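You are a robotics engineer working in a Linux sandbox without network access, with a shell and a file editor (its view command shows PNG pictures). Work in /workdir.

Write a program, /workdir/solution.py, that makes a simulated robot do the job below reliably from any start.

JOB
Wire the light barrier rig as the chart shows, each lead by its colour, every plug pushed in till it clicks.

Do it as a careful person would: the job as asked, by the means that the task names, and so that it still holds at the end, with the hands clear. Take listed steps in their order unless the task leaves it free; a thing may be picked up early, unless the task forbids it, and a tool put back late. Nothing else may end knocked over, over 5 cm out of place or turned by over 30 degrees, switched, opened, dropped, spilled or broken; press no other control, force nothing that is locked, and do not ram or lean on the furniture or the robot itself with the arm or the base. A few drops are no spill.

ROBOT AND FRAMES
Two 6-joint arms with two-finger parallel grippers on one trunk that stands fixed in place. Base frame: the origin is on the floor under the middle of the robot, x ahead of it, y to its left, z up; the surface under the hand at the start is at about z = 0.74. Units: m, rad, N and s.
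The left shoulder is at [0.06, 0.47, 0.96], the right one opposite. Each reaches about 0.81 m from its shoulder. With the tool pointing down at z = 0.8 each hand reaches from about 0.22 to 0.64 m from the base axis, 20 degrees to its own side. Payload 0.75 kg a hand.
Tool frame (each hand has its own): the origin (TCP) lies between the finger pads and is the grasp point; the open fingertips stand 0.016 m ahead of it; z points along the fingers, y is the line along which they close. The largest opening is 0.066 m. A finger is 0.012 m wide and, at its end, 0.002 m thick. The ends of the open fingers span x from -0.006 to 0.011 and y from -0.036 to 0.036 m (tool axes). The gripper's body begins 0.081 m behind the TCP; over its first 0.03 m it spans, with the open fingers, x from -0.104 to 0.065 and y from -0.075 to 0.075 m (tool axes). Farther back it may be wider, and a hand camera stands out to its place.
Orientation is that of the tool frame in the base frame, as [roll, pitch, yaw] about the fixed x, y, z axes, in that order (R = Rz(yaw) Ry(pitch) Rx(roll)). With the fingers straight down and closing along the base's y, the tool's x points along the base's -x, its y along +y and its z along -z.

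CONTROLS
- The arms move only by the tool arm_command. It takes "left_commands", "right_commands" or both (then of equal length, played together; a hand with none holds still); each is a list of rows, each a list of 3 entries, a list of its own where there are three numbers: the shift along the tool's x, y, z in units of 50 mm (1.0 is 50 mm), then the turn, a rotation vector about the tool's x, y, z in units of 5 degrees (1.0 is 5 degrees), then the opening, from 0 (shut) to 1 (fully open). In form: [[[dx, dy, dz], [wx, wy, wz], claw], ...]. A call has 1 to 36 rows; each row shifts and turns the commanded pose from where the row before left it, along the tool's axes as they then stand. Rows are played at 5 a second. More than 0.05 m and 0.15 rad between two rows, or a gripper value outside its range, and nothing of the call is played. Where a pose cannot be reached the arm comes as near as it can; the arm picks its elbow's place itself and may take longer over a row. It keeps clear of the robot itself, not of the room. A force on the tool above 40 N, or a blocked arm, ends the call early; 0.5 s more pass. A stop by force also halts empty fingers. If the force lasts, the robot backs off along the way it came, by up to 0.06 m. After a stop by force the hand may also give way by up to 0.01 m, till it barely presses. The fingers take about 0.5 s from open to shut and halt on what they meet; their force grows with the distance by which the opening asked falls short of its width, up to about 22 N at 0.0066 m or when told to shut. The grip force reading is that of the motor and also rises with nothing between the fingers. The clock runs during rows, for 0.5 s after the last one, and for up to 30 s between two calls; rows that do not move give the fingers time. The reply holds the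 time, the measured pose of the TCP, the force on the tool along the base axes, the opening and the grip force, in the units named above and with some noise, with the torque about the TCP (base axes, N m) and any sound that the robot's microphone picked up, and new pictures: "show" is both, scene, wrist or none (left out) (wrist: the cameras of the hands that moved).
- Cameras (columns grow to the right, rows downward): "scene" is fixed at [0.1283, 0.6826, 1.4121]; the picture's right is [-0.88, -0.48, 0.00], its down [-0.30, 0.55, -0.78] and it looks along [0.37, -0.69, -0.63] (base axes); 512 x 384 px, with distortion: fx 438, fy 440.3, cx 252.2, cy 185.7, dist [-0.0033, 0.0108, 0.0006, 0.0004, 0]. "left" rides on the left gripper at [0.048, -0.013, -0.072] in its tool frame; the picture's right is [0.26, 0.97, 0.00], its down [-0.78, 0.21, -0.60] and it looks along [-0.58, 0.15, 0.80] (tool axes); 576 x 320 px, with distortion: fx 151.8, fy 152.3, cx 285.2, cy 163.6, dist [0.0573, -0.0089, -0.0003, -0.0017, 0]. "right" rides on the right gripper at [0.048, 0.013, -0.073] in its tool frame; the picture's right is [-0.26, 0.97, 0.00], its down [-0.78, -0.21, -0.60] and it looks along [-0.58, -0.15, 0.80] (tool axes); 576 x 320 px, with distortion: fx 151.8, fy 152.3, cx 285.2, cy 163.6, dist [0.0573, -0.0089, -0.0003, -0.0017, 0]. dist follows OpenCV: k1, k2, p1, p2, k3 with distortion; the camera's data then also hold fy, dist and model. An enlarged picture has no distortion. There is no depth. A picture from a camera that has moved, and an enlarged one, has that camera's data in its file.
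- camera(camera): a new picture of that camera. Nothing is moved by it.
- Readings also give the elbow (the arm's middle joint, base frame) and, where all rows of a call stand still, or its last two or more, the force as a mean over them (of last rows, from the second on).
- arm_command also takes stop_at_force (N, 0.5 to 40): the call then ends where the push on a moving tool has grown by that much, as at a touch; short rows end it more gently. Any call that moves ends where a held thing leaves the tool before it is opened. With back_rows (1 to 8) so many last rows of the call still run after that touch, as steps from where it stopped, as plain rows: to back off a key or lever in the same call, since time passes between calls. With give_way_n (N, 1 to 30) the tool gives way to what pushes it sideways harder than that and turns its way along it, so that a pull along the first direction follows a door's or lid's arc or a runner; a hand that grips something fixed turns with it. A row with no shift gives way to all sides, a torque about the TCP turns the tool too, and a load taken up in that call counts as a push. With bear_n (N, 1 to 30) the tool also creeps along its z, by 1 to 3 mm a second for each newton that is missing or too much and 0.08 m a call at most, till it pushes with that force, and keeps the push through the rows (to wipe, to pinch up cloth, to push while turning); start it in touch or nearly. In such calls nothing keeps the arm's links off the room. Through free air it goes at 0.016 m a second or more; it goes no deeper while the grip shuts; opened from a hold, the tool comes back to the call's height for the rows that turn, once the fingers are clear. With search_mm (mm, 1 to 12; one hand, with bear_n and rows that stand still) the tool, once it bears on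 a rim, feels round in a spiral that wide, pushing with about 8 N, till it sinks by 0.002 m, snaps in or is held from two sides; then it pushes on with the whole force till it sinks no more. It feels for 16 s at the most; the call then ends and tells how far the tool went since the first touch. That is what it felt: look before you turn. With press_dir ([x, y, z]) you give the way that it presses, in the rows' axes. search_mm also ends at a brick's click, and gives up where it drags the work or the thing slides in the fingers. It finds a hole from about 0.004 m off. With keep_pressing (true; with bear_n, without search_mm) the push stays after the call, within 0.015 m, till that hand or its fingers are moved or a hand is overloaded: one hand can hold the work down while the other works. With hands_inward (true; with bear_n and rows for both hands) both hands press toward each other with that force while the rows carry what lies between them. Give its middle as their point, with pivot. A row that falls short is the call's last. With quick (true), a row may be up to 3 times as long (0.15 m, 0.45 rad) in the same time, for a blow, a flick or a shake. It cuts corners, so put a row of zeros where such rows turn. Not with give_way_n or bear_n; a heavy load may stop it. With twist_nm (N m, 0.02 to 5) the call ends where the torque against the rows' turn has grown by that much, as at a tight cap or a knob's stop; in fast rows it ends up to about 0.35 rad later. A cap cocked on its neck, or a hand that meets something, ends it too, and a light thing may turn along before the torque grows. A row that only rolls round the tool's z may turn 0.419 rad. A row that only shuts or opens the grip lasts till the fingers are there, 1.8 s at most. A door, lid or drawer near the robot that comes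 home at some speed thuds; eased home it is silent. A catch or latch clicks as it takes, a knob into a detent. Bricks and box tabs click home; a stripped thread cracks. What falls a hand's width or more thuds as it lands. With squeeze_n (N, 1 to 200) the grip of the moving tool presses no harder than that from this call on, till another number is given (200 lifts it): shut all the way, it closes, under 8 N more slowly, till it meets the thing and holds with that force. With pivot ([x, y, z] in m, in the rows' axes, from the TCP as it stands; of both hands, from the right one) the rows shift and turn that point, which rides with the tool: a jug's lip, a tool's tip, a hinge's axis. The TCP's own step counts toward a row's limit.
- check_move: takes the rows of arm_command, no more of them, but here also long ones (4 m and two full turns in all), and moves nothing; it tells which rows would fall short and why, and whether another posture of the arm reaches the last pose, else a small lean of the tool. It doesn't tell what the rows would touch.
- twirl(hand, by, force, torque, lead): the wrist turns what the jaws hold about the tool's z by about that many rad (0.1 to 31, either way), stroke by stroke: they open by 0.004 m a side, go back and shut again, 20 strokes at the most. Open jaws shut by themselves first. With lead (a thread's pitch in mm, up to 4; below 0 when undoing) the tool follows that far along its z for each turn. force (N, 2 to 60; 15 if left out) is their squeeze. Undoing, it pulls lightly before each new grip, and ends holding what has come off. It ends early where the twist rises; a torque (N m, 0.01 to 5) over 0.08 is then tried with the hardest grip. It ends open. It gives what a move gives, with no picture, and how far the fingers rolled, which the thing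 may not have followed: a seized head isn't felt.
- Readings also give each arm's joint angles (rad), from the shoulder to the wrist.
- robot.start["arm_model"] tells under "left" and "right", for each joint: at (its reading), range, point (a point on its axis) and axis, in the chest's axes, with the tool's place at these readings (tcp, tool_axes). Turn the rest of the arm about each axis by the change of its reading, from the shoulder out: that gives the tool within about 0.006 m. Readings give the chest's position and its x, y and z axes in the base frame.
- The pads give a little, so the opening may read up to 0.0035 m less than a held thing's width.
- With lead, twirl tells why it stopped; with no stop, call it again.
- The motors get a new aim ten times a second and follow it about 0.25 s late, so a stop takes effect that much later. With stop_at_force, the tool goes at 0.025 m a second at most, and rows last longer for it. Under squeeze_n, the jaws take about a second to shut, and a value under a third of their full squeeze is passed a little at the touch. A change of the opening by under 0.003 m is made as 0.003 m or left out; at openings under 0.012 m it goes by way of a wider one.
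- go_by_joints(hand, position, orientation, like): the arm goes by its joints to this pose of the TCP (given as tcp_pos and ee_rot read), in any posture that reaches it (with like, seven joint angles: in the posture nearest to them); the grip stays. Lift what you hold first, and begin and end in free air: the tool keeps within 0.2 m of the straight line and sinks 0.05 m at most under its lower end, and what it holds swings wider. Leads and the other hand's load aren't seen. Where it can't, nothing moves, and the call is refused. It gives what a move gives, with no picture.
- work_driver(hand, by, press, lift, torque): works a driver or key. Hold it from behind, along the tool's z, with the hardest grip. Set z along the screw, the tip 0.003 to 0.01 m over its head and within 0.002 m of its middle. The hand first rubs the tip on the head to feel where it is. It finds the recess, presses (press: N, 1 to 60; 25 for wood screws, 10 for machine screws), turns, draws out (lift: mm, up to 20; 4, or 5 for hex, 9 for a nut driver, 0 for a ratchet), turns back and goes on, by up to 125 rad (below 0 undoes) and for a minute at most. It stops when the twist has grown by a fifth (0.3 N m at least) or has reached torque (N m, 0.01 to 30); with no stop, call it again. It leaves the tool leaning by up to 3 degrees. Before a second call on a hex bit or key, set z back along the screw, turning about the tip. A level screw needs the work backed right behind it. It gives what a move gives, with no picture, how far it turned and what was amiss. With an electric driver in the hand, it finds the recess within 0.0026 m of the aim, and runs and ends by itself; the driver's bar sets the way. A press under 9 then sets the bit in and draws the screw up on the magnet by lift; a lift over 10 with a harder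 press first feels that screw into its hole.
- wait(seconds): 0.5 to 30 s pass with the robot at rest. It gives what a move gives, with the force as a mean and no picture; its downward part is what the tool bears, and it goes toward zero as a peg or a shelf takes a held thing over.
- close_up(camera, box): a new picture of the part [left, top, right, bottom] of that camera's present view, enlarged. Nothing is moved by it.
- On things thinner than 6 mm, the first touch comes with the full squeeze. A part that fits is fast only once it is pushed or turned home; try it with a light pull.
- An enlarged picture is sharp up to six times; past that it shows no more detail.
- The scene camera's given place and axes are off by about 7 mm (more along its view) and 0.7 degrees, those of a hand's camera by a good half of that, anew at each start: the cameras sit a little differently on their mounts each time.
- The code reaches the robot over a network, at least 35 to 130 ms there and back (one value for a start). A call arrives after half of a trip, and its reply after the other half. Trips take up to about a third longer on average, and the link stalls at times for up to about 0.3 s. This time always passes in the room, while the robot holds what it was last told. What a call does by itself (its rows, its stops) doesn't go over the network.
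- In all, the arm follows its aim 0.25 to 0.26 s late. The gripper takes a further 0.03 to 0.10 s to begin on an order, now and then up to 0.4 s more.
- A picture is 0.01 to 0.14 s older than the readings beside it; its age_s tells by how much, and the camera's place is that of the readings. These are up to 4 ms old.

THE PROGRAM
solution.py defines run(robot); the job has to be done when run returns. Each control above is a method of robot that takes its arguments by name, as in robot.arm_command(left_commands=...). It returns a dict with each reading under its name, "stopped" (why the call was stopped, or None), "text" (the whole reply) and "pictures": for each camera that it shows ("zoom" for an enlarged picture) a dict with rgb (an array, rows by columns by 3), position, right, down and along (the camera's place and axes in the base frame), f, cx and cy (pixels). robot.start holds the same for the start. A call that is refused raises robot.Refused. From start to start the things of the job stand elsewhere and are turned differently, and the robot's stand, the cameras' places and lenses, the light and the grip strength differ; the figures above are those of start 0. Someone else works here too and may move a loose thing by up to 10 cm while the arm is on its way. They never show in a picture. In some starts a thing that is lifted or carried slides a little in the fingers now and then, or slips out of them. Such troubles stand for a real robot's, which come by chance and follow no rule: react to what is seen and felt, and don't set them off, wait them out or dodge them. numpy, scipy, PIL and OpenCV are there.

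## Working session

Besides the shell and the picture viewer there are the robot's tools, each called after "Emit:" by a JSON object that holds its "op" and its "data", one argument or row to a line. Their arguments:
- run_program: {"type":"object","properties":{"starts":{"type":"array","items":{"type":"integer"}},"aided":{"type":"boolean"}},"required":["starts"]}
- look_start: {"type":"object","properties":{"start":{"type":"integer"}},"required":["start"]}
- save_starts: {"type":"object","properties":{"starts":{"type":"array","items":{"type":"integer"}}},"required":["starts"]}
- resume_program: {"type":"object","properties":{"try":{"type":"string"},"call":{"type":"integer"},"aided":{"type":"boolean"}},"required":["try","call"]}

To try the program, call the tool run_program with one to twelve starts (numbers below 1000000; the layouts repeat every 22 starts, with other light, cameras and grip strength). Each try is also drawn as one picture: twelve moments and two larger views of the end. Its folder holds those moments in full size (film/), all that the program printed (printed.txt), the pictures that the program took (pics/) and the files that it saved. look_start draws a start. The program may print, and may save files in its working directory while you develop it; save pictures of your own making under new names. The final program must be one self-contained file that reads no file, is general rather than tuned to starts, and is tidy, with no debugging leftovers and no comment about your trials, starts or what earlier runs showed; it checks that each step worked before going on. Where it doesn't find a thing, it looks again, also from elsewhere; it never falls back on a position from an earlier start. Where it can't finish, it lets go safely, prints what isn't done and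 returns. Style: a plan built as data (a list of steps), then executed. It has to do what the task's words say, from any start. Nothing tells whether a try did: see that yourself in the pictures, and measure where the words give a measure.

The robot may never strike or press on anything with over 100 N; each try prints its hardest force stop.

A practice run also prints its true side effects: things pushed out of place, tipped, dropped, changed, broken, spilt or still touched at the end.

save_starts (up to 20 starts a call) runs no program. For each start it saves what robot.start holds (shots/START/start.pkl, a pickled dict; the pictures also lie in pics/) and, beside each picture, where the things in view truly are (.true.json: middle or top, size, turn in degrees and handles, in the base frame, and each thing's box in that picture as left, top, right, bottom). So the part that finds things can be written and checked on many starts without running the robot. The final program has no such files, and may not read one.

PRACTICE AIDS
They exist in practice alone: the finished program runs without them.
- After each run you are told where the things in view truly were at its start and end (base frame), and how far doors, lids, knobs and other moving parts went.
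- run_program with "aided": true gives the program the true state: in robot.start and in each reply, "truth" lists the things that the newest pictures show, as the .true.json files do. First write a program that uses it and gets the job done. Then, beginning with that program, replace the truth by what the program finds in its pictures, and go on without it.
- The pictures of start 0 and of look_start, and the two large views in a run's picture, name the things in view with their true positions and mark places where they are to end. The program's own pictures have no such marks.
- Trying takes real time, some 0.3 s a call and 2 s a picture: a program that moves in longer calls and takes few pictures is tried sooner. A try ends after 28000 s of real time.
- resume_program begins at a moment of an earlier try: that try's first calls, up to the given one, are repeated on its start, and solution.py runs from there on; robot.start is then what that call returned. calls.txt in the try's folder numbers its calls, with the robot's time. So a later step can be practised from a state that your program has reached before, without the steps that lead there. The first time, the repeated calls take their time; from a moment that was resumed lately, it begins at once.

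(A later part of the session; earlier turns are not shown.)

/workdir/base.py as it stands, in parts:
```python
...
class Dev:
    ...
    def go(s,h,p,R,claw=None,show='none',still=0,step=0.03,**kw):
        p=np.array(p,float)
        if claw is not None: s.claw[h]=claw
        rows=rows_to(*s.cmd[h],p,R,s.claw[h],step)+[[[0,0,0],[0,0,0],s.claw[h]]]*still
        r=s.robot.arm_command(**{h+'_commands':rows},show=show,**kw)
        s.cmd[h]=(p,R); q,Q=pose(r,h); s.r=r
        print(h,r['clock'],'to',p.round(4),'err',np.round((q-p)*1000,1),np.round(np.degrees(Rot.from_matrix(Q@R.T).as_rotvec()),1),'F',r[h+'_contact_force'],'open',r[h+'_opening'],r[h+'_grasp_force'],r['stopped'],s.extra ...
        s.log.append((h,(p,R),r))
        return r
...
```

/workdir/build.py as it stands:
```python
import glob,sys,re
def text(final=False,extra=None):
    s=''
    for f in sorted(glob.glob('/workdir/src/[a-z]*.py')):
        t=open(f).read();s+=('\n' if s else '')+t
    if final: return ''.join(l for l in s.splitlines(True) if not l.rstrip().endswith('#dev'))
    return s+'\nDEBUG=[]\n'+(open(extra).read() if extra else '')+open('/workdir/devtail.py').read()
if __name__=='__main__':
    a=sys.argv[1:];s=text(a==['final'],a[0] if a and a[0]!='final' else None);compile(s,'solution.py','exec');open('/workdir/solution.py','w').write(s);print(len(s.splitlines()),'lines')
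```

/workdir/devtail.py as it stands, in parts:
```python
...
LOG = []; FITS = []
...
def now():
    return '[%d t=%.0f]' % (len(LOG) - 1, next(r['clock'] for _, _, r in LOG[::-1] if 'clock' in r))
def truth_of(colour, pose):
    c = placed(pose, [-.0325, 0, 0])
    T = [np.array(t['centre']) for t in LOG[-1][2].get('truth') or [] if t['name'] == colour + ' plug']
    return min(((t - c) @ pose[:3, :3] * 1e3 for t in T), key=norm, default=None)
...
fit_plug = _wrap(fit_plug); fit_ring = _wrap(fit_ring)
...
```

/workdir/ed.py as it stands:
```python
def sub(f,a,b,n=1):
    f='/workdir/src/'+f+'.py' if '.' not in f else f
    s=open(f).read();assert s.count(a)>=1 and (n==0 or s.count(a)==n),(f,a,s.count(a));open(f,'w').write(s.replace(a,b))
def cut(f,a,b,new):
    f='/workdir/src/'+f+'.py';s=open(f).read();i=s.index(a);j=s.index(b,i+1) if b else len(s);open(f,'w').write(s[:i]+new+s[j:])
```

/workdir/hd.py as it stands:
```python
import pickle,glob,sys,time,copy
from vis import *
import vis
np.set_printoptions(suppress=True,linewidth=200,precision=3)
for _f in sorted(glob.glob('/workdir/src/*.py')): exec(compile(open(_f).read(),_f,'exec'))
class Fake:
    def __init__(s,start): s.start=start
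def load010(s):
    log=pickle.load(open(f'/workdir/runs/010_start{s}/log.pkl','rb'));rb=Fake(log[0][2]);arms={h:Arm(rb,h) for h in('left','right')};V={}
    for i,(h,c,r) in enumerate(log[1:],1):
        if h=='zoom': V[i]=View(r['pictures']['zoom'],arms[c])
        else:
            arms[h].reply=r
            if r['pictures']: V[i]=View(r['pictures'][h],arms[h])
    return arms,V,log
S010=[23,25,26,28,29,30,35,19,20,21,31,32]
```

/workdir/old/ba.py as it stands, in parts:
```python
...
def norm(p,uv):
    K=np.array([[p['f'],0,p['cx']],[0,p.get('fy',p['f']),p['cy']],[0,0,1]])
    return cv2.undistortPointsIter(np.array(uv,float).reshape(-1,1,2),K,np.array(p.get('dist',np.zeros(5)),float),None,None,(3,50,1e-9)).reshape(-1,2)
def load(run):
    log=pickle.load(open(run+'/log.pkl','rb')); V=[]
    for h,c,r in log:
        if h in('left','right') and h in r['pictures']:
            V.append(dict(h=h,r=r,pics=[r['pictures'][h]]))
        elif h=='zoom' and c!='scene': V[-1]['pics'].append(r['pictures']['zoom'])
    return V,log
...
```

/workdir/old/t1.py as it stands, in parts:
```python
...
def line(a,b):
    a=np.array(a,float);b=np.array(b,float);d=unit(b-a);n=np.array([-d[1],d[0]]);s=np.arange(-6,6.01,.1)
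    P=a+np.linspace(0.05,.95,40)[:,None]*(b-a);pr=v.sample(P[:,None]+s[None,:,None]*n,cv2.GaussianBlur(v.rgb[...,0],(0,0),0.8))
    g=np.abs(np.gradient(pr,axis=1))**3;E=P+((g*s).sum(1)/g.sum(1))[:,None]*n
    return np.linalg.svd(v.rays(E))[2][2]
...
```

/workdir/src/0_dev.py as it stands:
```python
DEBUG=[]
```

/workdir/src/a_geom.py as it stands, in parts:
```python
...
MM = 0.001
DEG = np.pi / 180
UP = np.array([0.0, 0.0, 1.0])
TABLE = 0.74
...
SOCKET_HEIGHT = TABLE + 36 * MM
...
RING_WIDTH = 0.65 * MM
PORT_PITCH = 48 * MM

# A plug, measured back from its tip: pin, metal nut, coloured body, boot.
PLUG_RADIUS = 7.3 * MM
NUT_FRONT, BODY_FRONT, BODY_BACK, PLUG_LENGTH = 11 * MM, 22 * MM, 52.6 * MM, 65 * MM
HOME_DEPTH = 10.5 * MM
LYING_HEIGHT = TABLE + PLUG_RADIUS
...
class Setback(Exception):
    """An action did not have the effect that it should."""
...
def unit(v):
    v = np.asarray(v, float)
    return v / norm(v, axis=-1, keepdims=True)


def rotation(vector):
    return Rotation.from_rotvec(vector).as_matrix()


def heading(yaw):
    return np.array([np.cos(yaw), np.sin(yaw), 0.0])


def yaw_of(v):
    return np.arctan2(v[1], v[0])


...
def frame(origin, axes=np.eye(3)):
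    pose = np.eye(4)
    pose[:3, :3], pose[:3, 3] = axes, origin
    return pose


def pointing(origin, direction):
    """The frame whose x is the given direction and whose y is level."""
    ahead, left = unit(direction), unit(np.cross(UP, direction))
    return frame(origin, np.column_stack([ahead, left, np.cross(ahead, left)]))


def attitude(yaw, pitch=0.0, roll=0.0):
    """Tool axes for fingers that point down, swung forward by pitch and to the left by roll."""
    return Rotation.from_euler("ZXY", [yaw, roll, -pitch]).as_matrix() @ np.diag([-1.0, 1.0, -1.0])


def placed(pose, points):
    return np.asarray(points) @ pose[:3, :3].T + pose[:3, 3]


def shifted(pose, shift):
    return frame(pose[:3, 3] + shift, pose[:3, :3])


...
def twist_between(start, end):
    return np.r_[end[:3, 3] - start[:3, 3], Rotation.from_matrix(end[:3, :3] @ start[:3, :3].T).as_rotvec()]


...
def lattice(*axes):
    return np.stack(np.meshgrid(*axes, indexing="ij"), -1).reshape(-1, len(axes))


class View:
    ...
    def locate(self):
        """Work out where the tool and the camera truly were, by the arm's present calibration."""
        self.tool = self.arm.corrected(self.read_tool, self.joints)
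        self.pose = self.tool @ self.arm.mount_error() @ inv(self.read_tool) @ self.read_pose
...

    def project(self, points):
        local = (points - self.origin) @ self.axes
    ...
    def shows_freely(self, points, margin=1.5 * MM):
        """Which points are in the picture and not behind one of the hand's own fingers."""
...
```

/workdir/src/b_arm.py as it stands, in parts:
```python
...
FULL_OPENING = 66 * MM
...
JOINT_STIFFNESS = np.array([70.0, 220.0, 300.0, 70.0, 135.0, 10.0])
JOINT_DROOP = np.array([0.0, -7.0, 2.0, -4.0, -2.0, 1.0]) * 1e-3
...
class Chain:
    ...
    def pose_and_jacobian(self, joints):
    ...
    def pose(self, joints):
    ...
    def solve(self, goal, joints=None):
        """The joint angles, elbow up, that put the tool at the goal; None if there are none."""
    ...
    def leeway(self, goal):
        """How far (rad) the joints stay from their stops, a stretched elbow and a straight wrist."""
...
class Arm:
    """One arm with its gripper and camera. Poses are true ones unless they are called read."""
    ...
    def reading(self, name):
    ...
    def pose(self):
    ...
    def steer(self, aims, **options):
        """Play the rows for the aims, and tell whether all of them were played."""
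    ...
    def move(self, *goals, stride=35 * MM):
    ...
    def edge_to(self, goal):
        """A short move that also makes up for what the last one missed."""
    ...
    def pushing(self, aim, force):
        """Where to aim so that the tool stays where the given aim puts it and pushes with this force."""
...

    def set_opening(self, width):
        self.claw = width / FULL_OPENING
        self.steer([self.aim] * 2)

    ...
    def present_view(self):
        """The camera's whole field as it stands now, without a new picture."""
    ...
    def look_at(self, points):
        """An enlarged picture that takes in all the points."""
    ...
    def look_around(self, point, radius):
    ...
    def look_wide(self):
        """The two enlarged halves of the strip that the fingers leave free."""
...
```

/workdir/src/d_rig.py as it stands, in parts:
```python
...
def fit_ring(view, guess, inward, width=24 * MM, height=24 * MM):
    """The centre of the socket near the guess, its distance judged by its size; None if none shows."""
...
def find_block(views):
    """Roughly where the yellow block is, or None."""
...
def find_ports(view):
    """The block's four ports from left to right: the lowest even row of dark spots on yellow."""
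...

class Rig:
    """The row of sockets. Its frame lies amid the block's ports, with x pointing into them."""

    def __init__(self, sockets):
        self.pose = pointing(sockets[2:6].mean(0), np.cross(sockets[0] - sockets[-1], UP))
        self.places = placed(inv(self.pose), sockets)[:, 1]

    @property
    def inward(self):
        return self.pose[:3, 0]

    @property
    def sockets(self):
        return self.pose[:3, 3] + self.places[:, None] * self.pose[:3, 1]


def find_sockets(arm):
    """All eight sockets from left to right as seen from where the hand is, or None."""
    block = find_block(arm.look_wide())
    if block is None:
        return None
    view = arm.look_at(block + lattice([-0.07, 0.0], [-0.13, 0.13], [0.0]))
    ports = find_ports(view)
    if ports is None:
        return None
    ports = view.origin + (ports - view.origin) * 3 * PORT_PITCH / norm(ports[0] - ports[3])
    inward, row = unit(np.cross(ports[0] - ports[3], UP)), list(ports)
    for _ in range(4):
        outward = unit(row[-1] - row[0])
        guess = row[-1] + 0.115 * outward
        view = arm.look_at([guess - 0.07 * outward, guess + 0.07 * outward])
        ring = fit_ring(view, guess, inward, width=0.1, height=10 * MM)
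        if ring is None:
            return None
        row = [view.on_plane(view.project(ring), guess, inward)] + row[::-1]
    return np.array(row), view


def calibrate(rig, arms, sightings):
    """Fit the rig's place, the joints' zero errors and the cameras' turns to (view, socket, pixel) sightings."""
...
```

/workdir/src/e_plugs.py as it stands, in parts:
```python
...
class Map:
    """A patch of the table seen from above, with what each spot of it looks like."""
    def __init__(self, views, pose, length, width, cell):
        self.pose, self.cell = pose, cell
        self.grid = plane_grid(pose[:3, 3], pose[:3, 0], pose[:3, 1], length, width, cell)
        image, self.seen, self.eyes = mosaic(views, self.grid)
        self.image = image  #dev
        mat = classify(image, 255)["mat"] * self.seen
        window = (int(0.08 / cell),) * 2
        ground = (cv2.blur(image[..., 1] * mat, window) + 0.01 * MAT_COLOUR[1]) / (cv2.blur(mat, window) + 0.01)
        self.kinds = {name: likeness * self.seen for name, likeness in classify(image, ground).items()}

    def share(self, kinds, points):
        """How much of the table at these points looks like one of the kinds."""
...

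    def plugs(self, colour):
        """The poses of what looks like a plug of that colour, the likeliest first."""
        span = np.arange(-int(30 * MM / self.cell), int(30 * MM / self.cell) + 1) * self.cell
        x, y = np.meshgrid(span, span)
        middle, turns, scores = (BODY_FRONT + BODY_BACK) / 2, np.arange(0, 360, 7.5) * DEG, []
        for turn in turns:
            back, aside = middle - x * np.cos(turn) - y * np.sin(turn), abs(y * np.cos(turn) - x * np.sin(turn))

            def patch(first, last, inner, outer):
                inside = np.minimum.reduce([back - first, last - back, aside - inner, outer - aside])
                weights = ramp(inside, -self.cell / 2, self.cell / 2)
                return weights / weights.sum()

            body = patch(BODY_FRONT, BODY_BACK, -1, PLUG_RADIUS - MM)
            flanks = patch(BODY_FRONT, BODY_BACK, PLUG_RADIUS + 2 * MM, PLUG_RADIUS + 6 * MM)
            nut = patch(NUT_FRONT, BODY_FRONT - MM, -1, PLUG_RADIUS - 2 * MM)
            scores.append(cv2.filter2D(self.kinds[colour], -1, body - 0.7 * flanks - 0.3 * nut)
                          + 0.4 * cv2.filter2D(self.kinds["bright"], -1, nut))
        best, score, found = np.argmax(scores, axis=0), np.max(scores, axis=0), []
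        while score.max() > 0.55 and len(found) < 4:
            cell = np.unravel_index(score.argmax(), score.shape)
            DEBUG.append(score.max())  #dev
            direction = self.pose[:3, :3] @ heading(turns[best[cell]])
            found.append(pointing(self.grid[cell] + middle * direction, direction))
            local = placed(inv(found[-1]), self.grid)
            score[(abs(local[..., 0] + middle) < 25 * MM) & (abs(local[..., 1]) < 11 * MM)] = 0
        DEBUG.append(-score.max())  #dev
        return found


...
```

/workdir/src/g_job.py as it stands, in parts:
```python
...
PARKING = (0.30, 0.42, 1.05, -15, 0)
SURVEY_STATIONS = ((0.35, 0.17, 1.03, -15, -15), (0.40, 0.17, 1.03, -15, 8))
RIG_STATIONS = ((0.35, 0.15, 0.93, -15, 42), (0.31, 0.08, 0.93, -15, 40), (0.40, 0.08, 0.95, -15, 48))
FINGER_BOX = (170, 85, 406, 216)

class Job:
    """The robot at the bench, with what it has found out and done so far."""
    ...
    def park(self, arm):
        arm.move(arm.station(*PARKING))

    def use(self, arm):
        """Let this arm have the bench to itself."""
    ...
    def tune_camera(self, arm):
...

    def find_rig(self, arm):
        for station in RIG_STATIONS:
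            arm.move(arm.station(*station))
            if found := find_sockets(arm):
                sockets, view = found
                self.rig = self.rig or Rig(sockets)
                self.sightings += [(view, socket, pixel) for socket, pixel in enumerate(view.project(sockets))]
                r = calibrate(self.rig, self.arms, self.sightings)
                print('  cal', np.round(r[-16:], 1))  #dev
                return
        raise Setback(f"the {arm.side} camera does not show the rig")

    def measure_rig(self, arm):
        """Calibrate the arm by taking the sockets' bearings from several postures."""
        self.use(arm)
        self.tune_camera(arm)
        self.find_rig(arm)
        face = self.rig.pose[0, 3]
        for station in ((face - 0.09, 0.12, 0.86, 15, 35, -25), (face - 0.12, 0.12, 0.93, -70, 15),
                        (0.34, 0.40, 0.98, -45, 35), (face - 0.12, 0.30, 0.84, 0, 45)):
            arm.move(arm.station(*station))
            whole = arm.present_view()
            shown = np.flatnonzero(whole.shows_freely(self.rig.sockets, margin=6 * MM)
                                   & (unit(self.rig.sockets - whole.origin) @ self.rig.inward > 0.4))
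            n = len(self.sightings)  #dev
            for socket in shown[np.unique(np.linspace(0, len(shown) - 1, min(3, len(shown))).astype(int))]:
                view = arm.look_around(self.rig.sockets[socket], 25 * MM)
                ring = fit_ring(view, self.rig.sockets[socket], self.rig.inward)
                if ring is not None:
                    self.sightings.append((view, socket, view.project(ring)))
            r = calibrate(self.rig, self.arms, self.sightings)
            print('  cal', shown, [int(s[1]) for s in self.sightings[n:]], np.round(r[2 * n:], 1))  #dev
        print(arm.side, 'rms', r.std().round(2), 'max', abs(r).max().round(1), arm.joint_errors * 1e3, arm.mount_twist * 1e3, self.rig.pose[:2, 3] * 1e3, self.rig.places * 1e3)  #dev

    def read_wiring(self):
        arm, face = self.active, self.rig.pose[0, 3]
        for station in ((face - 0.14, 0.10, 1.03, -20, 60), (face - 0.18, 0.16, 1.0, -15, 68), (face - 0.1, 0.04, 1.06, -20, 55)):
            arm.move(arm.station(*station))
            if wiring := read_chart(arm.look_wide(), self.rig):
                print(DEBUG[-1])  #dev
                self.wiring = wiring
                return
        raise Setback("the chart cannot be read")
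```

View /workdir/v/a.png

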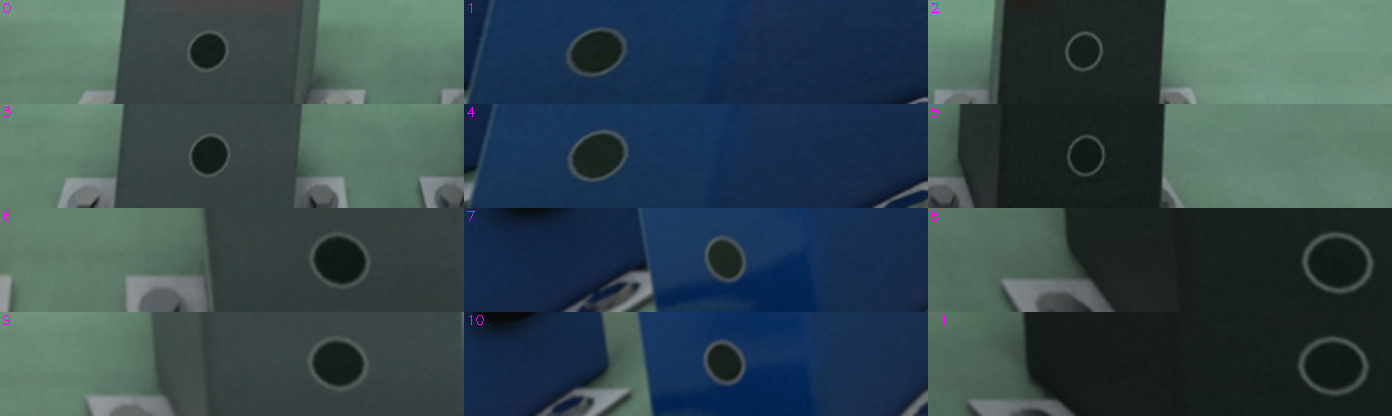

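```bash
cd /workdir && cat > e1.py <<'E'
from ed import *
cut('d_rig','class Rig:',None,'''class Rig:
    """The row of sockets. Its frame lies amid the block's ports, with x pointing into them."""

    def __init__(self, ports):
        self.pose = pointing(ports.mean(0), np.cross(ports[0] - ports[-1], UP))

    @property
    def inward(self):
        return self.pose[:3, 0]

    @property
    def sockets(self):
        return self.pose[:3, 3] + SOCKET_PLACES[:, None] * self.pose[:3, 1]

    def local(self, points):
        return placed(inv(self.pose), points)


def calibrate(rig, arms, sightings):
    """Fit the rig's place, the joints' zero errors and the cameras' turns to (view, socket, pixel) sightings."""
    def adopt(state):
        rig.pose = pointing([*state[:2], SOCKET_HEIGHT], heading(state[2]))
        for arm, errors in zip(arms, state[3:].reshape(len(arms), -1)):
            arm.joint_errors, arm.mount_twist[3:] = errors[:6].copy(), errors[6:]
        for view, _, _ in sightings:
            view.locate()

    def misfit(state):
        adopt(state)
        misses = [(view.project(rig.sockets[socket]) - pixel) / view.focal for view, socket, pixel in sightings]
        return np.r_[np.arcsinh(np.ravel(misses) / 0.002), state[3:] / usual]

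    usual = np.tile([20, 10, 10, 35, 20, 40, 6, 6, 6], len(arms)) * 1e-3
    start = np.r_[rig.pose[:2, 3], yaw_of(rig.inward),
                  np.ravel([np.r_[arm.joint_errors, arm.mount_twist[3:]] for arm in arms])]
    fit = least_squares(misfit, start, x_scale=0.01, ftol=1e-4, max_nfev=30)
    adopt(fit.x)
    return np.sinh(fit.fun[:2 * len(sightings)]) * 2  #dev
''')
sub('a_geom','PORT_PITCH = 48 * MM\n','''PORT_PITCH = 48 * MM
SOCKET_NAMES = ("SENDER", "RECEIVER", "port 1", "port 2", "port 3", "port 4", "VALVE", "LAMP")
SOCKET_PLACES = np.array([315, 195, 72, 24, -24, -72, -195, -315]) * MM
DEVICE_HEIGHTS = np.array([64, 64, 64, 64, 64, 64, 88, 104]) * MM
PORTS = (2, 3, 4, 5)
''')
cut('g_job','    def find_rig','    def read_wiring','''    def find_rig(self, arm):
        for station in RIG_STATIONS:
            arm.move(arm.station(*station))
            if (block := find_block(arm.look_wide())) is None:
                continue
            view = arm.look_at(block + lattice([-0.07, 0.0], [-0.13, 0.13], [0.0]))
            if (ports := find_ports(view)) is not None:
                self.rig = self.rig or Rig(ports)
                self.sightings += [(view, socket, pixel) for socket, pixel in zip(PORTS, view.project(ports))]
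                calibrate(self.rig, self.arms, self.sightings)
                return
        raise Setback(f"the {arm.side} camera does not show the rig")

    def sight_sockets(self, arm):
        """Take the bearings of up to four sockets from where the hand is, and calibrate anew."""
        field, sockets = arm.present_view(), self.rig.sockets
        shown = np.flatnonzero(field.shows_freely(sockets, margin=4 * MM)
                               & (unit(sockets - field.origin) @ self.rig.inward > 0.4))
        n = len(self.sightings)  #dev
        for socket in shown[np.linspace(0, len(shown) - 1, min(4, len(shown))).round().astype(int)]:
            view = arm.look_around(sockets[socket], 25 * MM)
            if (ring := fit_ring(view, sockets[socket], self.rig.inward)) is not None:
                self.sightings.append((view, socket, view.project(ring)))
        calibrate(self.rig, self.arms, self.sightings)
        r = calibrate(self.rig, self.arms, self.sightings)  #dev
        print('  cal', shown, [int(s[1]) for s in self.sightings[n:]], np.round(r[2 * n:], 1), 'rms %.2f' % r.std())  #dev

    def measure_rig(self, arm):
        """Calibrate the arm by taking the sockets' bearings from several postures."""
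        self.use(arm)
        self.tune_camera(arm)
        self.find_rig(arm)
        self.sight_sockets(arm)
        for x, y, z, *angles in CALIBRATION_STATIONS:
            x, y, _ = placed(self.rig.pose, [x, arm.sign * y, 0])
            arm.move(arm.station(x, max(arm.sign * y, 0.1), z, *angles))
            self.sight_sockets(arm)
        print('CAL', arm.side, arm.joint_errors * 1e3, arm.mount_twist * 1e3, self.rig.pose[:2, 3] * 1e3, '%.1f' % (yaw_of(self.rig.inward) / DEG), now())  #dev

''')
sub('g_job','FINGER_BOX =','''CALIBRATION_STATIONS = ((-0.10, 0.12, 0.86, 15, 35, -25), (-0.15, 0.25, 0.85, 0, 45),  # x, y from the rig
                        (-0.12, 0.12, 0.93, -70, 15), (-0.20, 0.38, 0.98, -45, 35))
FINGER_BOX =''')
sub('g_job','''((0.35, 0.15, 0.93, -15, 42), (0.31, 0.08, 0.93, -15, 40), (0.40, 0.08, 0.95, -15, 48))''','''((0.36, 0.13, 0.94, -15, 46), (0.40, 0.06, 0.95, -15, 52), (0.32, 0.08, 0.93, -15, 50))''')
sub('g_job','''                print(DEBUG[-1])  #dev\n''','''                print('CHART', [c for _, c in DEBUG[-1].most_common(3)], ''.join(c[0] for c in wiring))  #dev\n''')
sub('e_plugs','''            score[(abs(local[..., 0] + middle) < 25 * MM) & (abs(local[..., 1]) < 11 * MM)] = 0''','''            score[(abs(local[..., 0] + middle) < 30 * MM) & (abs(local[..., 1]) < 11 * MM)] = 0''')
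sub('e_plugs','''        best, score, found = np.argmax(scores, axis=0), np.max(scores, axis=0), []
        while score.max() > 0.55 and len(found) < 4:''','''        best, score, found = np.argmax(scores, axis=0), np.max(scores, axis=0) * where * self.on_mat, []
        while score.max() > 0.75 and len(found) < 4:''')
sub('e_plugs','''    def plugs(self, colour):
        """The poses of what looks like a plug of that colour, the likeliest first."""''','''    def plugs(self, colour, where):
        """The poses of what looks like a plug of that colour in the cells given, the likeliest first."""''')
sub('e_plugs','''        self.kinds = {''','''        self.on_mat = cv2.blur(mat, window) > 0.2
        self.kinds = {''')
E
python e1.py
cat > src/f_grips.py <<'E'

# ------------------------------------------------------------------------------------- grips

HOVER_OPENING, PICK_OPENING = 38 * MM, 24 * MM
PAD_MIDDLE = 3 * MM
FINGERTIPS = lattice([-1.2, 8.7], [-13.6, 13.6], [16]) * MM
HAND_HULL = MM * np.vstack(
    [lattice(np.linspace(-104, 65, 12), np.linspace(-75, 75, 11), [-81, -130]),
     lattice([30, 52, 75], [-38, 0, 38], [-52])]
    + [lattice([-1.2 - 0.37 * up, 8.7 + 0.19 * up], np.array([-1, 1]) * (13.6 + 0.44 * up), [16 - up])
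       for up in range(0, 97, 8)])
STAND_FRONT, STAND_TOP = 0.175, 0.84


@dataclass(frozen=True)
class Grip:
    """How a hand takes a plug: how far back from its tip, at what pitch and roll, and turned how far from its line."""
    back: float
    pitch: float
    roll: float = 0.0
    turn: float = 0.0

    def tool(self, plug):
        """The tool's pose on a level plug, the fingertips reaching almost as low as its underside."""
        axes = attitude(yaw_of(plug[:3, 0]) + self.turn, self.pitch, self.roll)
        lowest = ((FINGERTIPS - [PAD_MIDDLE, 0, 0]) @ axes[2]).min()
        depth = (lowest + PLUG_RADIUS - 1 * MM) / axes[2, 2]
        return frame(placed(plug, [-self.back, 0, 0]) - axes @ [PAD_MIDDLE, 0, depth], axes)

    def footprint(self, plug):
        """The spots of the table that the fingertips come down on and sweep over."""
        spots = lattice(np.linspace(-8, 8, 9), [-15, -13, -11, -9.5, 9.5, 11, 13, 15], [-5]) * MM
        return placed(plug @ frame([-self.back, 0, 0], rotation(self.turn * UP)), spots)


def pushing_pose(tip, inward, roll, held):
    """The tool's pose that puts a plug, given in the tool's frame, at the tip's place, pointing inward."""
    return pointing(tip, inward) @ frame(np.zeros(3), rotation([roll, 0, 0])) @ inv(held)


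def headroom(tool, rig, seated):
    """How far the hand at this pose stays from the robot's stand, the rig, the chart and the seated plugs."""
    points = placed(tool, HAND_HULL)
    x, y, z = rig.local(points).T[..., None]
    aside = abs(y - SOCKET_PLACES)
    stand = np.maximum(points[:, 0] - STAND_FRONT, points[:, 2] - STAND_TOP)
    devices = np.maximum(np.maximum(-x, aside - 32 * MM), points[:, 2:] - TABLE - DEVICE_HEIGHTS)
    plugs = np.maximum(-x - PLUG_LENGTH, np.maximum(aside, z) - PLUG_RADIUS)[:, sorted(seated)]
    return min(stand.min(), devices.min(), plugs.min(initial=1.0), 70 * MM - x.max())
E
cat > t3.py <<'E'
from hd import *
st=pickle.load(open('shots/0/start.pkl','rb'));arms=[Arm(Fake(st),h) for h in('left','right')]
for (x,y,yaw) in ((.61,.11,5),(.565,.01,2),(.465,.013,-4),(.517,-.085,0),(.48,.08,-6),(.6,-.06,-5)):
    rig=Rig.__new__(Rig);rig.pose=pointing([x,y,.776],heading(yaw*DEG));print(x,y,yaw)
    for k in range(8):
        out=[]
        for a in arms:
            for p in(20,30):
                held=inv(Grip(.031,p*DEG).tool(np.eye(4)));o=[]
                for r in (0,12,24,36):
                    T=pushing_pose(rig.sockets[k]+HOME_DEPTH*rig.inward,rig.inward,-a.sign*r*DEG,held)
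                    l=a.chain.leeway(T)
                    if l>0:
                        J=a.chain.pose_and_jacobian(a.chain.solve(T))[1];tq=J[:3].T@rig.inward
                        o.append('%d:%.2f/%d/%.1f'%(r,l,headroom(T,rig,set(range(8))-{k})*1e3,(tq**2/JOINT_STIFFNESS).sum()*1e3))
                if o: out.append(f'{a.side[0]}{p} '+' '.join(o[:2]))
        print('  ',k,' | '.join(out))
E
python t3.py
```

```text
0.61 0.11 5
   0 l20 0:0.39/14/1.0 12:0.36/14/1.0 | l30 0:0.14/14/0.9 12:0.08/14/1.0
   1 l20 0:0.53/14/1.3 12:0.38/14/1.4 | l30 0:0.32/14/1.2 12:0.12/14/1.3
   2 l20 0:0.33/14/2.2 12:0.41/14/2.2 | l30 0:0.39/13/2.1 12:0.32/14/2.0
   3 l20 0:0.20/14/2.6 12:0.31/9/2.6 | l30 0:0.28/13/2.5 12:0.37/9/2.5
   4 l20 12:0.17/9/3.1 24:0.27/6/3.1 | l30 0:0.12/13/3.1 12:0.25/9/3.0
   5 l20 24:0.12/6/3.6 36:0.20/-1/3.6 | l30 12:0.07/9/3.6 24:0.19/2/3.5 | r30 36:0.01/0/3.3
   6 r20 12:0.11/14/2.1 24:0.19/0/2.1 | r30 0:0.13/14/2.1 12:0.23/14/2.1
   7 r20 0:0.29/14/1.3 12:0.34/14/1.3 | r30 0:0.38/14/1.3 12:0.32/14/1.3
0.565 0.01 2
   0 l20 0:0.41/14/1.1 12:0.29/14/1.2 | l30 0:0.20/14/1.0 12:0.01/14/1.2
   1 l20 0:0.50/14/1.7 12:0.39/14/1.8 | l30 0:0.43/14/1.6 12:0.18/14/1.6
   2 l20 0:0.22/14/2.9 12:0.33/14/2.8 | l30 0:0.29/13/2.8 12:0.38/14/2.7 | r30 36:0.06/-2/4.2
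   3 l20 12:0.19/9/3.4 24:0.29/6/3.3 | l30 0:0.13/13/3.4 12:0.26/9/3.3 | r20 24:0.06/6/3.7 36:0.16/-1/3.7 | r30 24:0.15/2/3.6 36:0.18/-2/3.6
   4 l20 24:0.14/6/3.9 36:0.22/-1/3.9 | l30 12:0.07/9/3.9 24:0.20/2/3.8 | r20 12:0.12/9/3.2 24:0.23/6/3.2 | r30 0:0.06/13/3.2 12:0.21/9/3.1
   5 l20 36:0.05/-1/4.6 | l30 36:0.11/-2/4.4 | r20 0:0.15/14/2.7 12:0.28/14/2.7 | r30 0:0.25/13/2.6 12:0.34/14/2.6
   6 r20 0:0.45/14/1.7 12:0.45/14/1.7 | r30 0:0.43/14/1.5 12:0.21/14/1.6
   7 r20 0:0.46/14/1.1 12:0.36/14/1.2 | r30 0:0.22/14/1.0 12:0.08/14/1.1
0.465 0.013 -4
   0 l20 0:0.26/14/1.0 12:0.18/14/1.1 | l30 0:0.08/14/0.9 24:0.22/14/0.9
   1 l20 0:0.43/14/1.4 12:0.22/14/1.5 | l30 0:0.29/14/1.3 12:0.04/14/1.3
   2 l20 0:0.48/14/2.3 12:0.41/14/2.3 | l30 0:0.52/13/2.2 12:0.27/14/2.1 | r20 24:0.17/6/5.1 36:0.26/-1/4.9 | r30 12:0.01/9/5.2 24:0.19/2/5.0
   3 l20 0:0.37/14/2.8 12:0.46/9/2.8 | l30 0:0.41/13/2.7 12:0.38/9/2.6 | r20 12:0.22/9/4.4 24:0.33/6/4.3 | r30 0:0.09/13/4.5 12:0.26/9/4.3
   4 l20 0:0.22/14/3.4 12:0.34/9/3.3 | l30 0:0.28/13/3.3 12:0.38/9/3.2 | r20 0:0.26/14/3.8 12:0.38/9/3.7 | r30 0:0.30/13/3.7 12:0.40/9/3.6
   5 l20 12:0.19/9/4.0 24:0.30/6/3.9 | l30 0:0.08/13/4.0 12:0.24/9/3.9 | r20 0:0.41/14/3.2 12:0.50/14/3.1 | r30 0:0.43/13/3.1 12:0.43/14/3.0
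   6 r20 0:0.51/14/1.9 12:0.24/14/1.9 | r30 0:0.44/14/1.8 12:0.19/14/1.8
   7 r20 0:0.29/14/1.2 12:0.07/14/1.3 | r30 0:0.23/14/1.1 12:0.04/14/1.3
0.517 -0.085 0
   0 l20 0:0.47/14/1.5 12:0.27/14/1.5 | l30 0:0.32/14/1.3 12:0.06/14/1.3
   1 l20 0:0.43/14/2.4 12:0.45/14/2.3 | l30 0:0.47/14/2.3 12:0.30/14/2.2 | r20 36:0.03/10/5.0 | r30 36:0.09/13/4.9
   2 l20 12:0.19/14/3.7 24:0.29/14/3.7 | l30 0:0.10/13/3.8 12:0.25/14/3.6 | r20 0:0.12/14/3.5 12:0.28/9/3.4 | r30 0:0.21/13/3.4 12:0.32/9/3.3
   3 l20 24:0.13/6/4.3 36:0.22/-1/4.3 | l30 12:0.03/9/4.4 24:0.19/2/4.2 | r20 0:0.30/14/2.9 12:0.40/9/2.8 | r30 0:0.36/13/2.8 12:0.41/9/2.7
   4 l20 36:0.03/-1/5.0 | l30 36:0.09/-2/4.9 | r20 0:0.43/14/2.4 12:0.46/9/2.3 | r30 0:0.47/13/2.3 12:0.30/9/2.2
   5 r20 0:0.52/14/2.0 12:0.37/14/2.0 | r30 0:0.46/13/1.8 12:0.20/14/1.8
   6 r20 0:0.39/14/1.2 12:0.23/14/1.3 | r30 0:0.23/14/1.1 24:0.09/9/1.1
   7 r20 0:0.26/14/1.0 12:0.24/14/1.0 | r30 0:0.03/14/0.8 12:0.03/14/0.8
0.48 0.08 -6
   0 l20 0:0.24/14/1.0 12:0.28/14/0.9 | l30 12:0.10/14/0.8 24:0.33/14/0.8
   1 l20 0:0.34/14/1.1 12:0.22/14/1.2 | l30 0:0.16/14/0.9 24:0.15/14/1.0
   2 l20 0:0.53/14/1.7 12:0.31/14/1.7 | l30 0:0.38/13/1.5 12:0.12/14/1.5
   3 l20 0:0.50/14/2.0 12:0.38/9/2.0 | l30 0:0.48/13/1.9 12:0.22/9/1.9 | r20 36:0.16/-1/5.5 | r30 24:0.05/2/5.6 36:0.17/-2/5.4
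   4 l20 0:0.41/14/2.5 12:0.47/9/2.4 | l30 0:0.45/13/2.4 12:0.32/9/2.3 | r20 12:0.09/9/5.0 24:0.25/6/4.8 | r30 12:0.14/9/4.9 24:0.26/2/4.7
   5 l20 0:0.28/14/3.0 12:0.38/9/2.9 | l30 0:0.34/13/2.9 12:0.42/9/2.8 | r20 0:0.13/14/4.3 12:0.30/14/4.2 | r30 0:0.19/13/4.2 12:0.32/14/4.1
   6 l20 24:0.09/14/4.5 36:0.19/10/4.4 | l30 24:0.15/14/4.3 36:0.18/13/4.2 | r20 0:0.53/14/2.7 12:0.39/14/2.6 | r30 0:0.55/14/2.6 12:0.34/14/2.5
   7 r20 0:0.43/14/1.6 12:0.16/14/1.6 | r30 0:0.37/14/1.5 12:0.13/14/1.5
0.6 -0.06 -5
   0 l20 0:0.40/14/1.1 12:0.43/14/1.1 | l30 0:0.37/14/1.0 12:0.24/14/1.1
   1 l20 0:0.21/14/1.8 12:0.29/14/1.8 | l30 0:0.31/14/1.7 12:0.36/14/1.7
   2 l20 24:0.05/14/2.8 36:0.13/10/2.8 | l30 12:0.06/14/2.8 24:0.17/14/2.8 | r20 36:0.09/-1/4.3 | r30 24:0.05/2/4.2 36:0.15/-2/4.1
   3 l30 36:0.09/-2/3.3 | r20 24:0.17/6/3.7 36:0.24/-1/3.7 | r30 12:0.12/9/3.6 24:0.23/2/3.5
   4 r20 0:0.04/14/3.2 12:0.22/9/3.1 | r30 0:0.17/13/3.1 12:0.29/9/3.0
   5 r20 0:0.25/14/2.6 12:0.35/14/2.6 | r30 0:0.32/13/2.5 12:0.40/14/2.5
   6 r20 0:0.51/14/1.6 12:0.39/14/1.6 | r30 0:0.40/14/1.5 12:0.16/14/1.5
   7 r20 0:0.41/14/1.1 12:0.32/14/1.2 | r30 0:0.18/14/1.0 12:0.03/14/1.1
```

```bash
cd /workdir && cat >> src/g_job.py <<'E'

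    def survey(self, colour):
        """A map of the bench and the loose plugs of that colour on it, by one hand's camera or both."""
        wanted = 2 - sum(self.wiring[socket] == colour for socket in self.seated)
        views = []
        for arm in sorted(self.arms, key=lambda arm: arm is not self.active):
            self.use(arm)
            arm.claw = 1.0
            for station in SURVEY_STATIONS[::-1]:
                self.travel(arm, arm.station(*station))
                views += arm.look_wide()
            table = Map(views, frame([0.39, 0, LYING_HEIGHT]), 0.52, 1.1, 2 * MM)
            plugs = table.plugs(colour, self.free_floor(table))[:wanted]
            print(' survey', arm.side, colour, np.array(DEBUG[-len(plugs) - 1:]) * 100, [(placed(p, [-.0325, 0, 0])[:2] * 1e3).round().tolist() + [round(yaw_of(p[:3, 0]) / DEG)] for p in plugs], now())  #dev
            cv2.imwrite('map%03d.jpg' % (len(LOG) - 1), np.clip(table.image[::-1, :, ::-1], 0, 255).astype(np.uint8))  #dev
            if len(plugs) == wanted:
                break
        return table, plugs

    def free_floor(self, table):
        """The map's cells that show neither the rig nor a plug seated in it."""
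        rise = (SOCKET_HEIGHT - LYING_HEIGHT) / np.maximum(table.eyes[..., 2:] - LYING_HEIGHT, 0.1)
        x, y, _ = np.moveaxis(self.rig.local(table.grid + rise * (table.eyes - table.grid)), -1, 0)
        free = self.rig.local(table.grid)[..., 0] < -5 * MM
        for socket in self.seated:
            free &= (x < -PLUG_LENGTH) | (abs(y - SOCKET_PLACES[socket]) > 15 * MM)
        return free

    def travel(self, arm, *goals):
        """Go up, across at a distance from the rig, and down through the goals."""
        ends = []
        for pose in (arm.pose, goals[0]):
            raised = shifted(pose, max(0, CARRY_HEIGHT - pose[2, 3]) * UP)
            ends.append([raised, shifted(raised, min(0, -0.1 - self.rig.local(pose[:3, 3])[0]) * self.rig.inward)])
        arm.move(*ends[0], *ends[1][::-1], *goals)

    def fits(self, arm, tool, leeway=0.1):
        return headroom(tool, self.rig, self.seated) > 2 * MM and arm.chain.leeway(tool) > leeway

    def choose_approach(self, socket):
        """The arm, and the pitch and roll of its hand, that best push a plug into this socket."""
        def merit(approach):
            held = Grip(USUAL_BACK, approach.pitch).held
            tool = pushing_pose(self.rig.sockets[socket] + HOME_DEPTH * self.rig.inward, self.rig.inward, approach.roll, held)
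            return (min(approach.arm.chain.leeway(tool), 0.22) + 30 * min(headroom(tool, self.rig, self.seated), 5 * MM)
                    + approach.arm.sign * tool[1, 3] - 0.1 * abs(approach.roll) - 0.2 * approach.pitch)

        return max((Approach(arm, pitch * DEG, -arm.sign * roll * DEG)
                    for arm in self.arms for pitch in (20, 30) for roll in (0, 8, 16, 24, 32)), key=merit)

    def choose_grip(self, table, plugs, arms, attitudes, approach):
        """The plug, arm and grip that serve best: clear of other things, and fit for pushing in if that can be."""
        options = []
        for rank, plug in enumerate(plugs):
            for arm, angles, back in itertools.product(arms, attitudes, np.arange(16, 50, 3) * MM):
                grip = Grip(back, *angles)
                cost = (6 * (1 - table.share(["mat"], grip.footprint(plug))) + (not approach.takes(arm, grip))
                        + 0.3 * rank + 1e3 * (back - USUAL_BACK) ** 2 + 0.1 * abs(grip.turn)
                        + 0.4 * abs(grip.roll) + 0.4 * abs(grip.pitch - approach.pitch) - 0.3 * arm.sign * plug[1, 3])
                options.append((cost, plug, arm, grip))
        for cost, plug, arm, grip in sorted(options, key=lambda option: option[0]):
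            if self.fits(arm, grip.tool(plug)):
                print('  grip', arm.side, 'cost %.2f' % cost, np.array([grip.back * 1e3, grip.pitch / DEG, grip.roll / DEG, grip.turn / DEG]), 'clutter %.2f' % (1 - table.share(["mat"], grip.footprint(plug))))  #dev
                return plug, arm, grip
        raise Setback("no hand can get at the plug")

    def pick_up(self, colour, plug, arm, grip, approach):
        """Take the plug from the table; gives the grip as it was made."""
        self.use(arm)
        arm.claw = HOVER_OPENING / FULL_OPENING
        self.travel(arm, shifted(grip.tool(plug), 45 * MM * UP))
        middle = plug @ frame([-USUAL_BACK, 0, 0])
        view = arm.look_around(middle[:3, 3], 50 * MM)
        patch = Map([view], middle, 0.14, 0.14, MM)
        nearest = min(patch.plugs(colour, self.free_floor(patch)), default=None,
                      key=lambda found: norm(found[:3, 3] - plug[:3, 3]))
        if nearest is None or (plug := fit_plug(view, nearest, colour, (2, 2, 2.5, 4, 5))) is None:
            raise Setback("the plug is no longer where it was seen")
        print('  hover', twist_between(middle @ frame([USUAL_BACK, 0, 0]), plug) * 1e3, 'sup %.2f like %.2f' % DEBUG[-1][3:], 'truth', truth_of(colour, plug), now())  #dev
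        plug, arm, grip = self.choose_grip(patch, [plug], [arm], [(grip.pitch, grip.roll, grip.turn)], approach)

        arm.claw = PICK_OPENING / FULL_OPENING
        arm.edge_to(shifted(grip.tool(plug), 22 * MM * UP))
        view = arm.look_around(placed(plug, [-USUAL_BACK, 0, 0]), 32 * MM)
        old = plug  #dev
        if (plug := fit_plug(view, plug, colour, (2, 2, 1.5, 3, 3))) is None:
            raise Setback("the plug has moved")
        print('  low  ', twist_between(old, plug) * 1e3, 'sup %.2f like %.2f' % DEBUG[-1][3:], 'truth', truth_of(colour, plug))  #dev
        for height in (11, 4, 0):
            arm.edge_to(shifted(grip.tool(plug), height * MM * UP))
            print('   down', height, twist_between(grip.tool(plug), arm.pose)[:3] @ plug[:3, :3] * 1e3, end='')  #dev
        arm.set_opening(0)
        print(' opening %.1f' % (arm.reading("opening") * 1e3))  #dev
        if abs(arm.reading("opening") - HELD_OPENING) > 1.5 * MM:
            raise Setback("the fingers did not close on the plug alone")
        return grip

    def let_go(self, arm):
        arm.relax()
        arm.set_opening(PICK_OPENING)
        arm.move(arm.pose @ frame([0, 0, -15 * MM]), arm.pose @ frame([0, 0, -35 * MM]), stride=12 * MM)

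    def lay_down(self, table, arm, grip, approach):
        """Lay the held plug on free mat, pointing at the rig, where the arm that is to push it in can take it."""
        around = lattice(np.linspace(-75, 10, 18), np.linspace(-28, 28, 15), [0]) * MM
        spots = [pointing([x, y, LYING_HEIGHT], heading(yaw * DEG))
                 for x, y, yaw in lattice(np.arange(0.31, 0.53, 0.015), np.arange(-0.21, 0.22, 0.015), (-25, 0, 25))]
        spots.sort(key=lambda spot: abs(spot[1, 3] - 0.04 * approach.arm.sign) + 0.05 * abs(spot[1, 0])
                   + 0.3 * abs(spot[0, 3] - 0.38) - 6 * table.share(["mat"], placed(spot, around)))
        for spot in spots:
            retake = Grip(USUAL_BACK + 10 * MM, approach.pitch).tool(spot)
            if self.fits(arm, grip.tool(spot), 0.15) and self.fits(approach.arm, retake, 0.2):
                break
        else:
            raise Setback("there is no room to lay the plug down")
        print('  lay', spot[:2, 3] * 1e3, round(yaw_of(spot[:3, 0]) / DEG), 'mat %.2f' % table.share(["mat"], placed(spot, around)), now())  #dev
        self.travel(arm, shifted(grip.tool(spot), 14 * MM * UP))
        for height in (6, 1.5):
            arm.edge_to(shifted(grip.tool(spot), height * MM * UP))
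        self.let_go(arm)

    def line_up(self, socket, approach, held):
        """Bring the plug before the socket and look at both: gives the socket's centre and the plug's pose in the hand."""
        arm, inward, hole = approach.arm, self.rig.inward, self.rig.sockets[socket]
        eye = placed(inv(arm.pose), arm.present_view().origin)[1]
        aside = frame([0, np.sign(eye) * np.clip(1.5 * (abs(eye) - 11 * MM), 0, 14 * MM), 0])
        self.travel(arm, *(pushing_pose(hole - gap * MM * inward + 2 * MM * UP, inward, approach.roll, held) @ aside
                           for gap in (50, 38, 30)))
        view = arm.look_around(placed(arm.pose @ held, [-USUAL_BACK, 0, 0]), 30 * MM)
        plug = fit_plug(view, view.tool @ held, self.wiring[socket], (4, 0.7, 2, 5, 1.5))
        if plug is None:
            raise Setback("the plug does not sit right in the fingers")
        print('  held', DEBUG[-1][2] / [MM, MM, MM, DEG, DEG], 'sup %.2f like %.2f' % DEBUG[-1][3:], 'truth', truth_of(self.wiring[socket], plug), now())  #dev
        ring = fit_ring(arm.look_around(hole, 14 * MM), hole, inward, 12 * MM, 12 * MM)
        if ring is None:
            raise Setback("the socket does not show")
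        print('  ring', (ring - hole) @ self.rig.pose[:3, :3] * 1e3, 'score %.2f unexpl %.2f blur %.1f' % DEBUG[-1])  #dev
        return ring, inv(view.tool) @ plug

    def push_in(self, approach, ring, held):
        """Lead the pin into the socket and push ever harder till it clicks."""
        arm, inward = approach.arm, self.rig.inward

        def depth():
            return ((arm.pose @ held)[:3, 3] - ring) @ inward

        def tell(tag):  #dev
            t = twist_between(pushing_pose(ring, inward, approach.roll, held) @ held, arm.pose @ held).reshape(2, 3) @ self.rig.pose[:3, :3]  #dev
            print('    ', tag, t[0] * 1e3, t[1] / DEG, arm.reading('contact_force'))  #dev

        for reach in (-20, -13, -8, -5, -3, -1, 1, 2.5):
            arm.edge_to(pushing_pose(ring + reach * MM * inward, inward, approach.roll, held))
            tell('at %4.1f' % reach)  #dev
        start, aim = depth(), arm.aim
        arm.heard.clear()
        for force in (2, 4, 6, 8, 10, 12, 14, 16, 18, 19, 20, 21, 22, 23, 24, 25, 26):
            played = arm.steer([arm.pushing(shifted(aim, (depth() - start) * inward), force * inward)])
            tell('F %2d' % force)  #dev
            if "snap" in arm.heard or not played or (force >= 12 and depth() < 2.5 * MM):
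                break
        return "snap" in arm.heard

    def connect(self, socket):
        """Get a plug of the socket's colour and push it in."""
        colour, approach = self.wiring[socket], self.choose_approach(socket)
        leftmost = socket == self.wiring.index(colour)
        print('SOCKET', socket, colour, approach.arm.side, approach.pitch / DEG, approach.roll / DEG, now())  #dev
        for _ in range(5):
            try:
                table, plugs = self.survey(colour)
                middle = np.mean([plug[:3, 3] for plug in plugs] or [0], axis=0)
                plugs.sort(key=lambda plug: (plug[:3, 3] - middle) @ plug[:3, 1], reverse=leftmost)
                attitudes = DEG * lattice((approach.pitch / DEG, 0, -15), (0, 8, -8, 17, -17), (0, 180))
                plug, arm, grip = self.choose_grip(table, plugs, self.arms, attitudes, approach)
                grip = self.pick_up(colour, plug, arm, grip, approach)
                if not approach.takes(arm, grip):
                    self.lay_down(table, arm, grip, approach)
                    continue
                ring, held = self.line_up(socket, approach, grip.held)
                if not self.push_in(approach, ring, held):
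                    arm.relax()
                    arm.move(shifted(arm.pose, -40 * MM * self.rig.inward), stride=8 * MM)
                    self.lay_down(table, arm, grip, approach)
                    raise Setback("the plug did not click")
                self.seated.add(socket)
                self.let_go(arm)
                return
            except Setback as setback:
                print('  SETBACK', setback, now())  #dev
                self.let_go(self.active)
        print('FAILED', socket)


def run(robot):
    job = Job(robot)
    for arm in job.arms:
        job.park(arm)
    for arm in job.arms:
        job.measure_rig(arm)
    job.read_wiring()
    for socket in (0, 3, 7, 4, 1, 2, 6, 5):
        job.connect(socket)
    job.travel(job.active, job.active.station(*PARKING))
E
cat > e1.py <<'E'
from ed import *
sub('g_job','FINGER_BOX =','CARRY_HEIGHT = TABLE + 80 * MM\nFINGER_BOX =')
sub('g_job','''        arm.move(arm.station(*PARKING))''','''        arm.move(shifted(arm.pose, max(0, 0.9 - arm.pose[2, 3]) * UP), arm.station(*PARKING))''')
sub('f_grips','HOVER_OPENING, PICK_OPENING = 38 * MM, 24 * MM','HOVER_OPENING, PICK_OPENING, HELD_OPENING = 38 * MM, 24 * MM, 13.9 * MM\nUSUAL_BACK = 31 * MM')
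sub('f_grips','''    def footprint(''','''    @property
    def held(self):
        """The plug's pose in the tool's frame, for a grip along its line."""
        return inv(Grip(self.back, self.pitch).tool(np.eye(4)))

    def footprint(''')
sub('f_grips','''def pushing_pose(''','''@dataclass(frozen=True)
class Approach:
    """The arm that pushes a plug in, and the pitch and roll of its hand."""
    arm: Arm
    pitch: float
    roll: float

    def takes(self, arm, grip):
        """Whether a plug in this grip can be pushed in without being laid down first."""
        return (arm is self.arm and grip.turn == 0 and np.isclose(grip.pitch, self.pitch)
                and abs(grip.roll) < 10 * DEG and 24 * MM < grip.back < 42 * MM)


def pushing_pose(''')
sub('b_arm','''    def set_opening''','''    def relax(self):
        """Stay in place and stop pushing."""
        self.lean = np.zeros(6)
        self.steer([self.chain.pose(self.joints + JOINT_DROOP)])

    def set_opening''')
E
python e1.py; python build.py
```

```text
1146 lines
```

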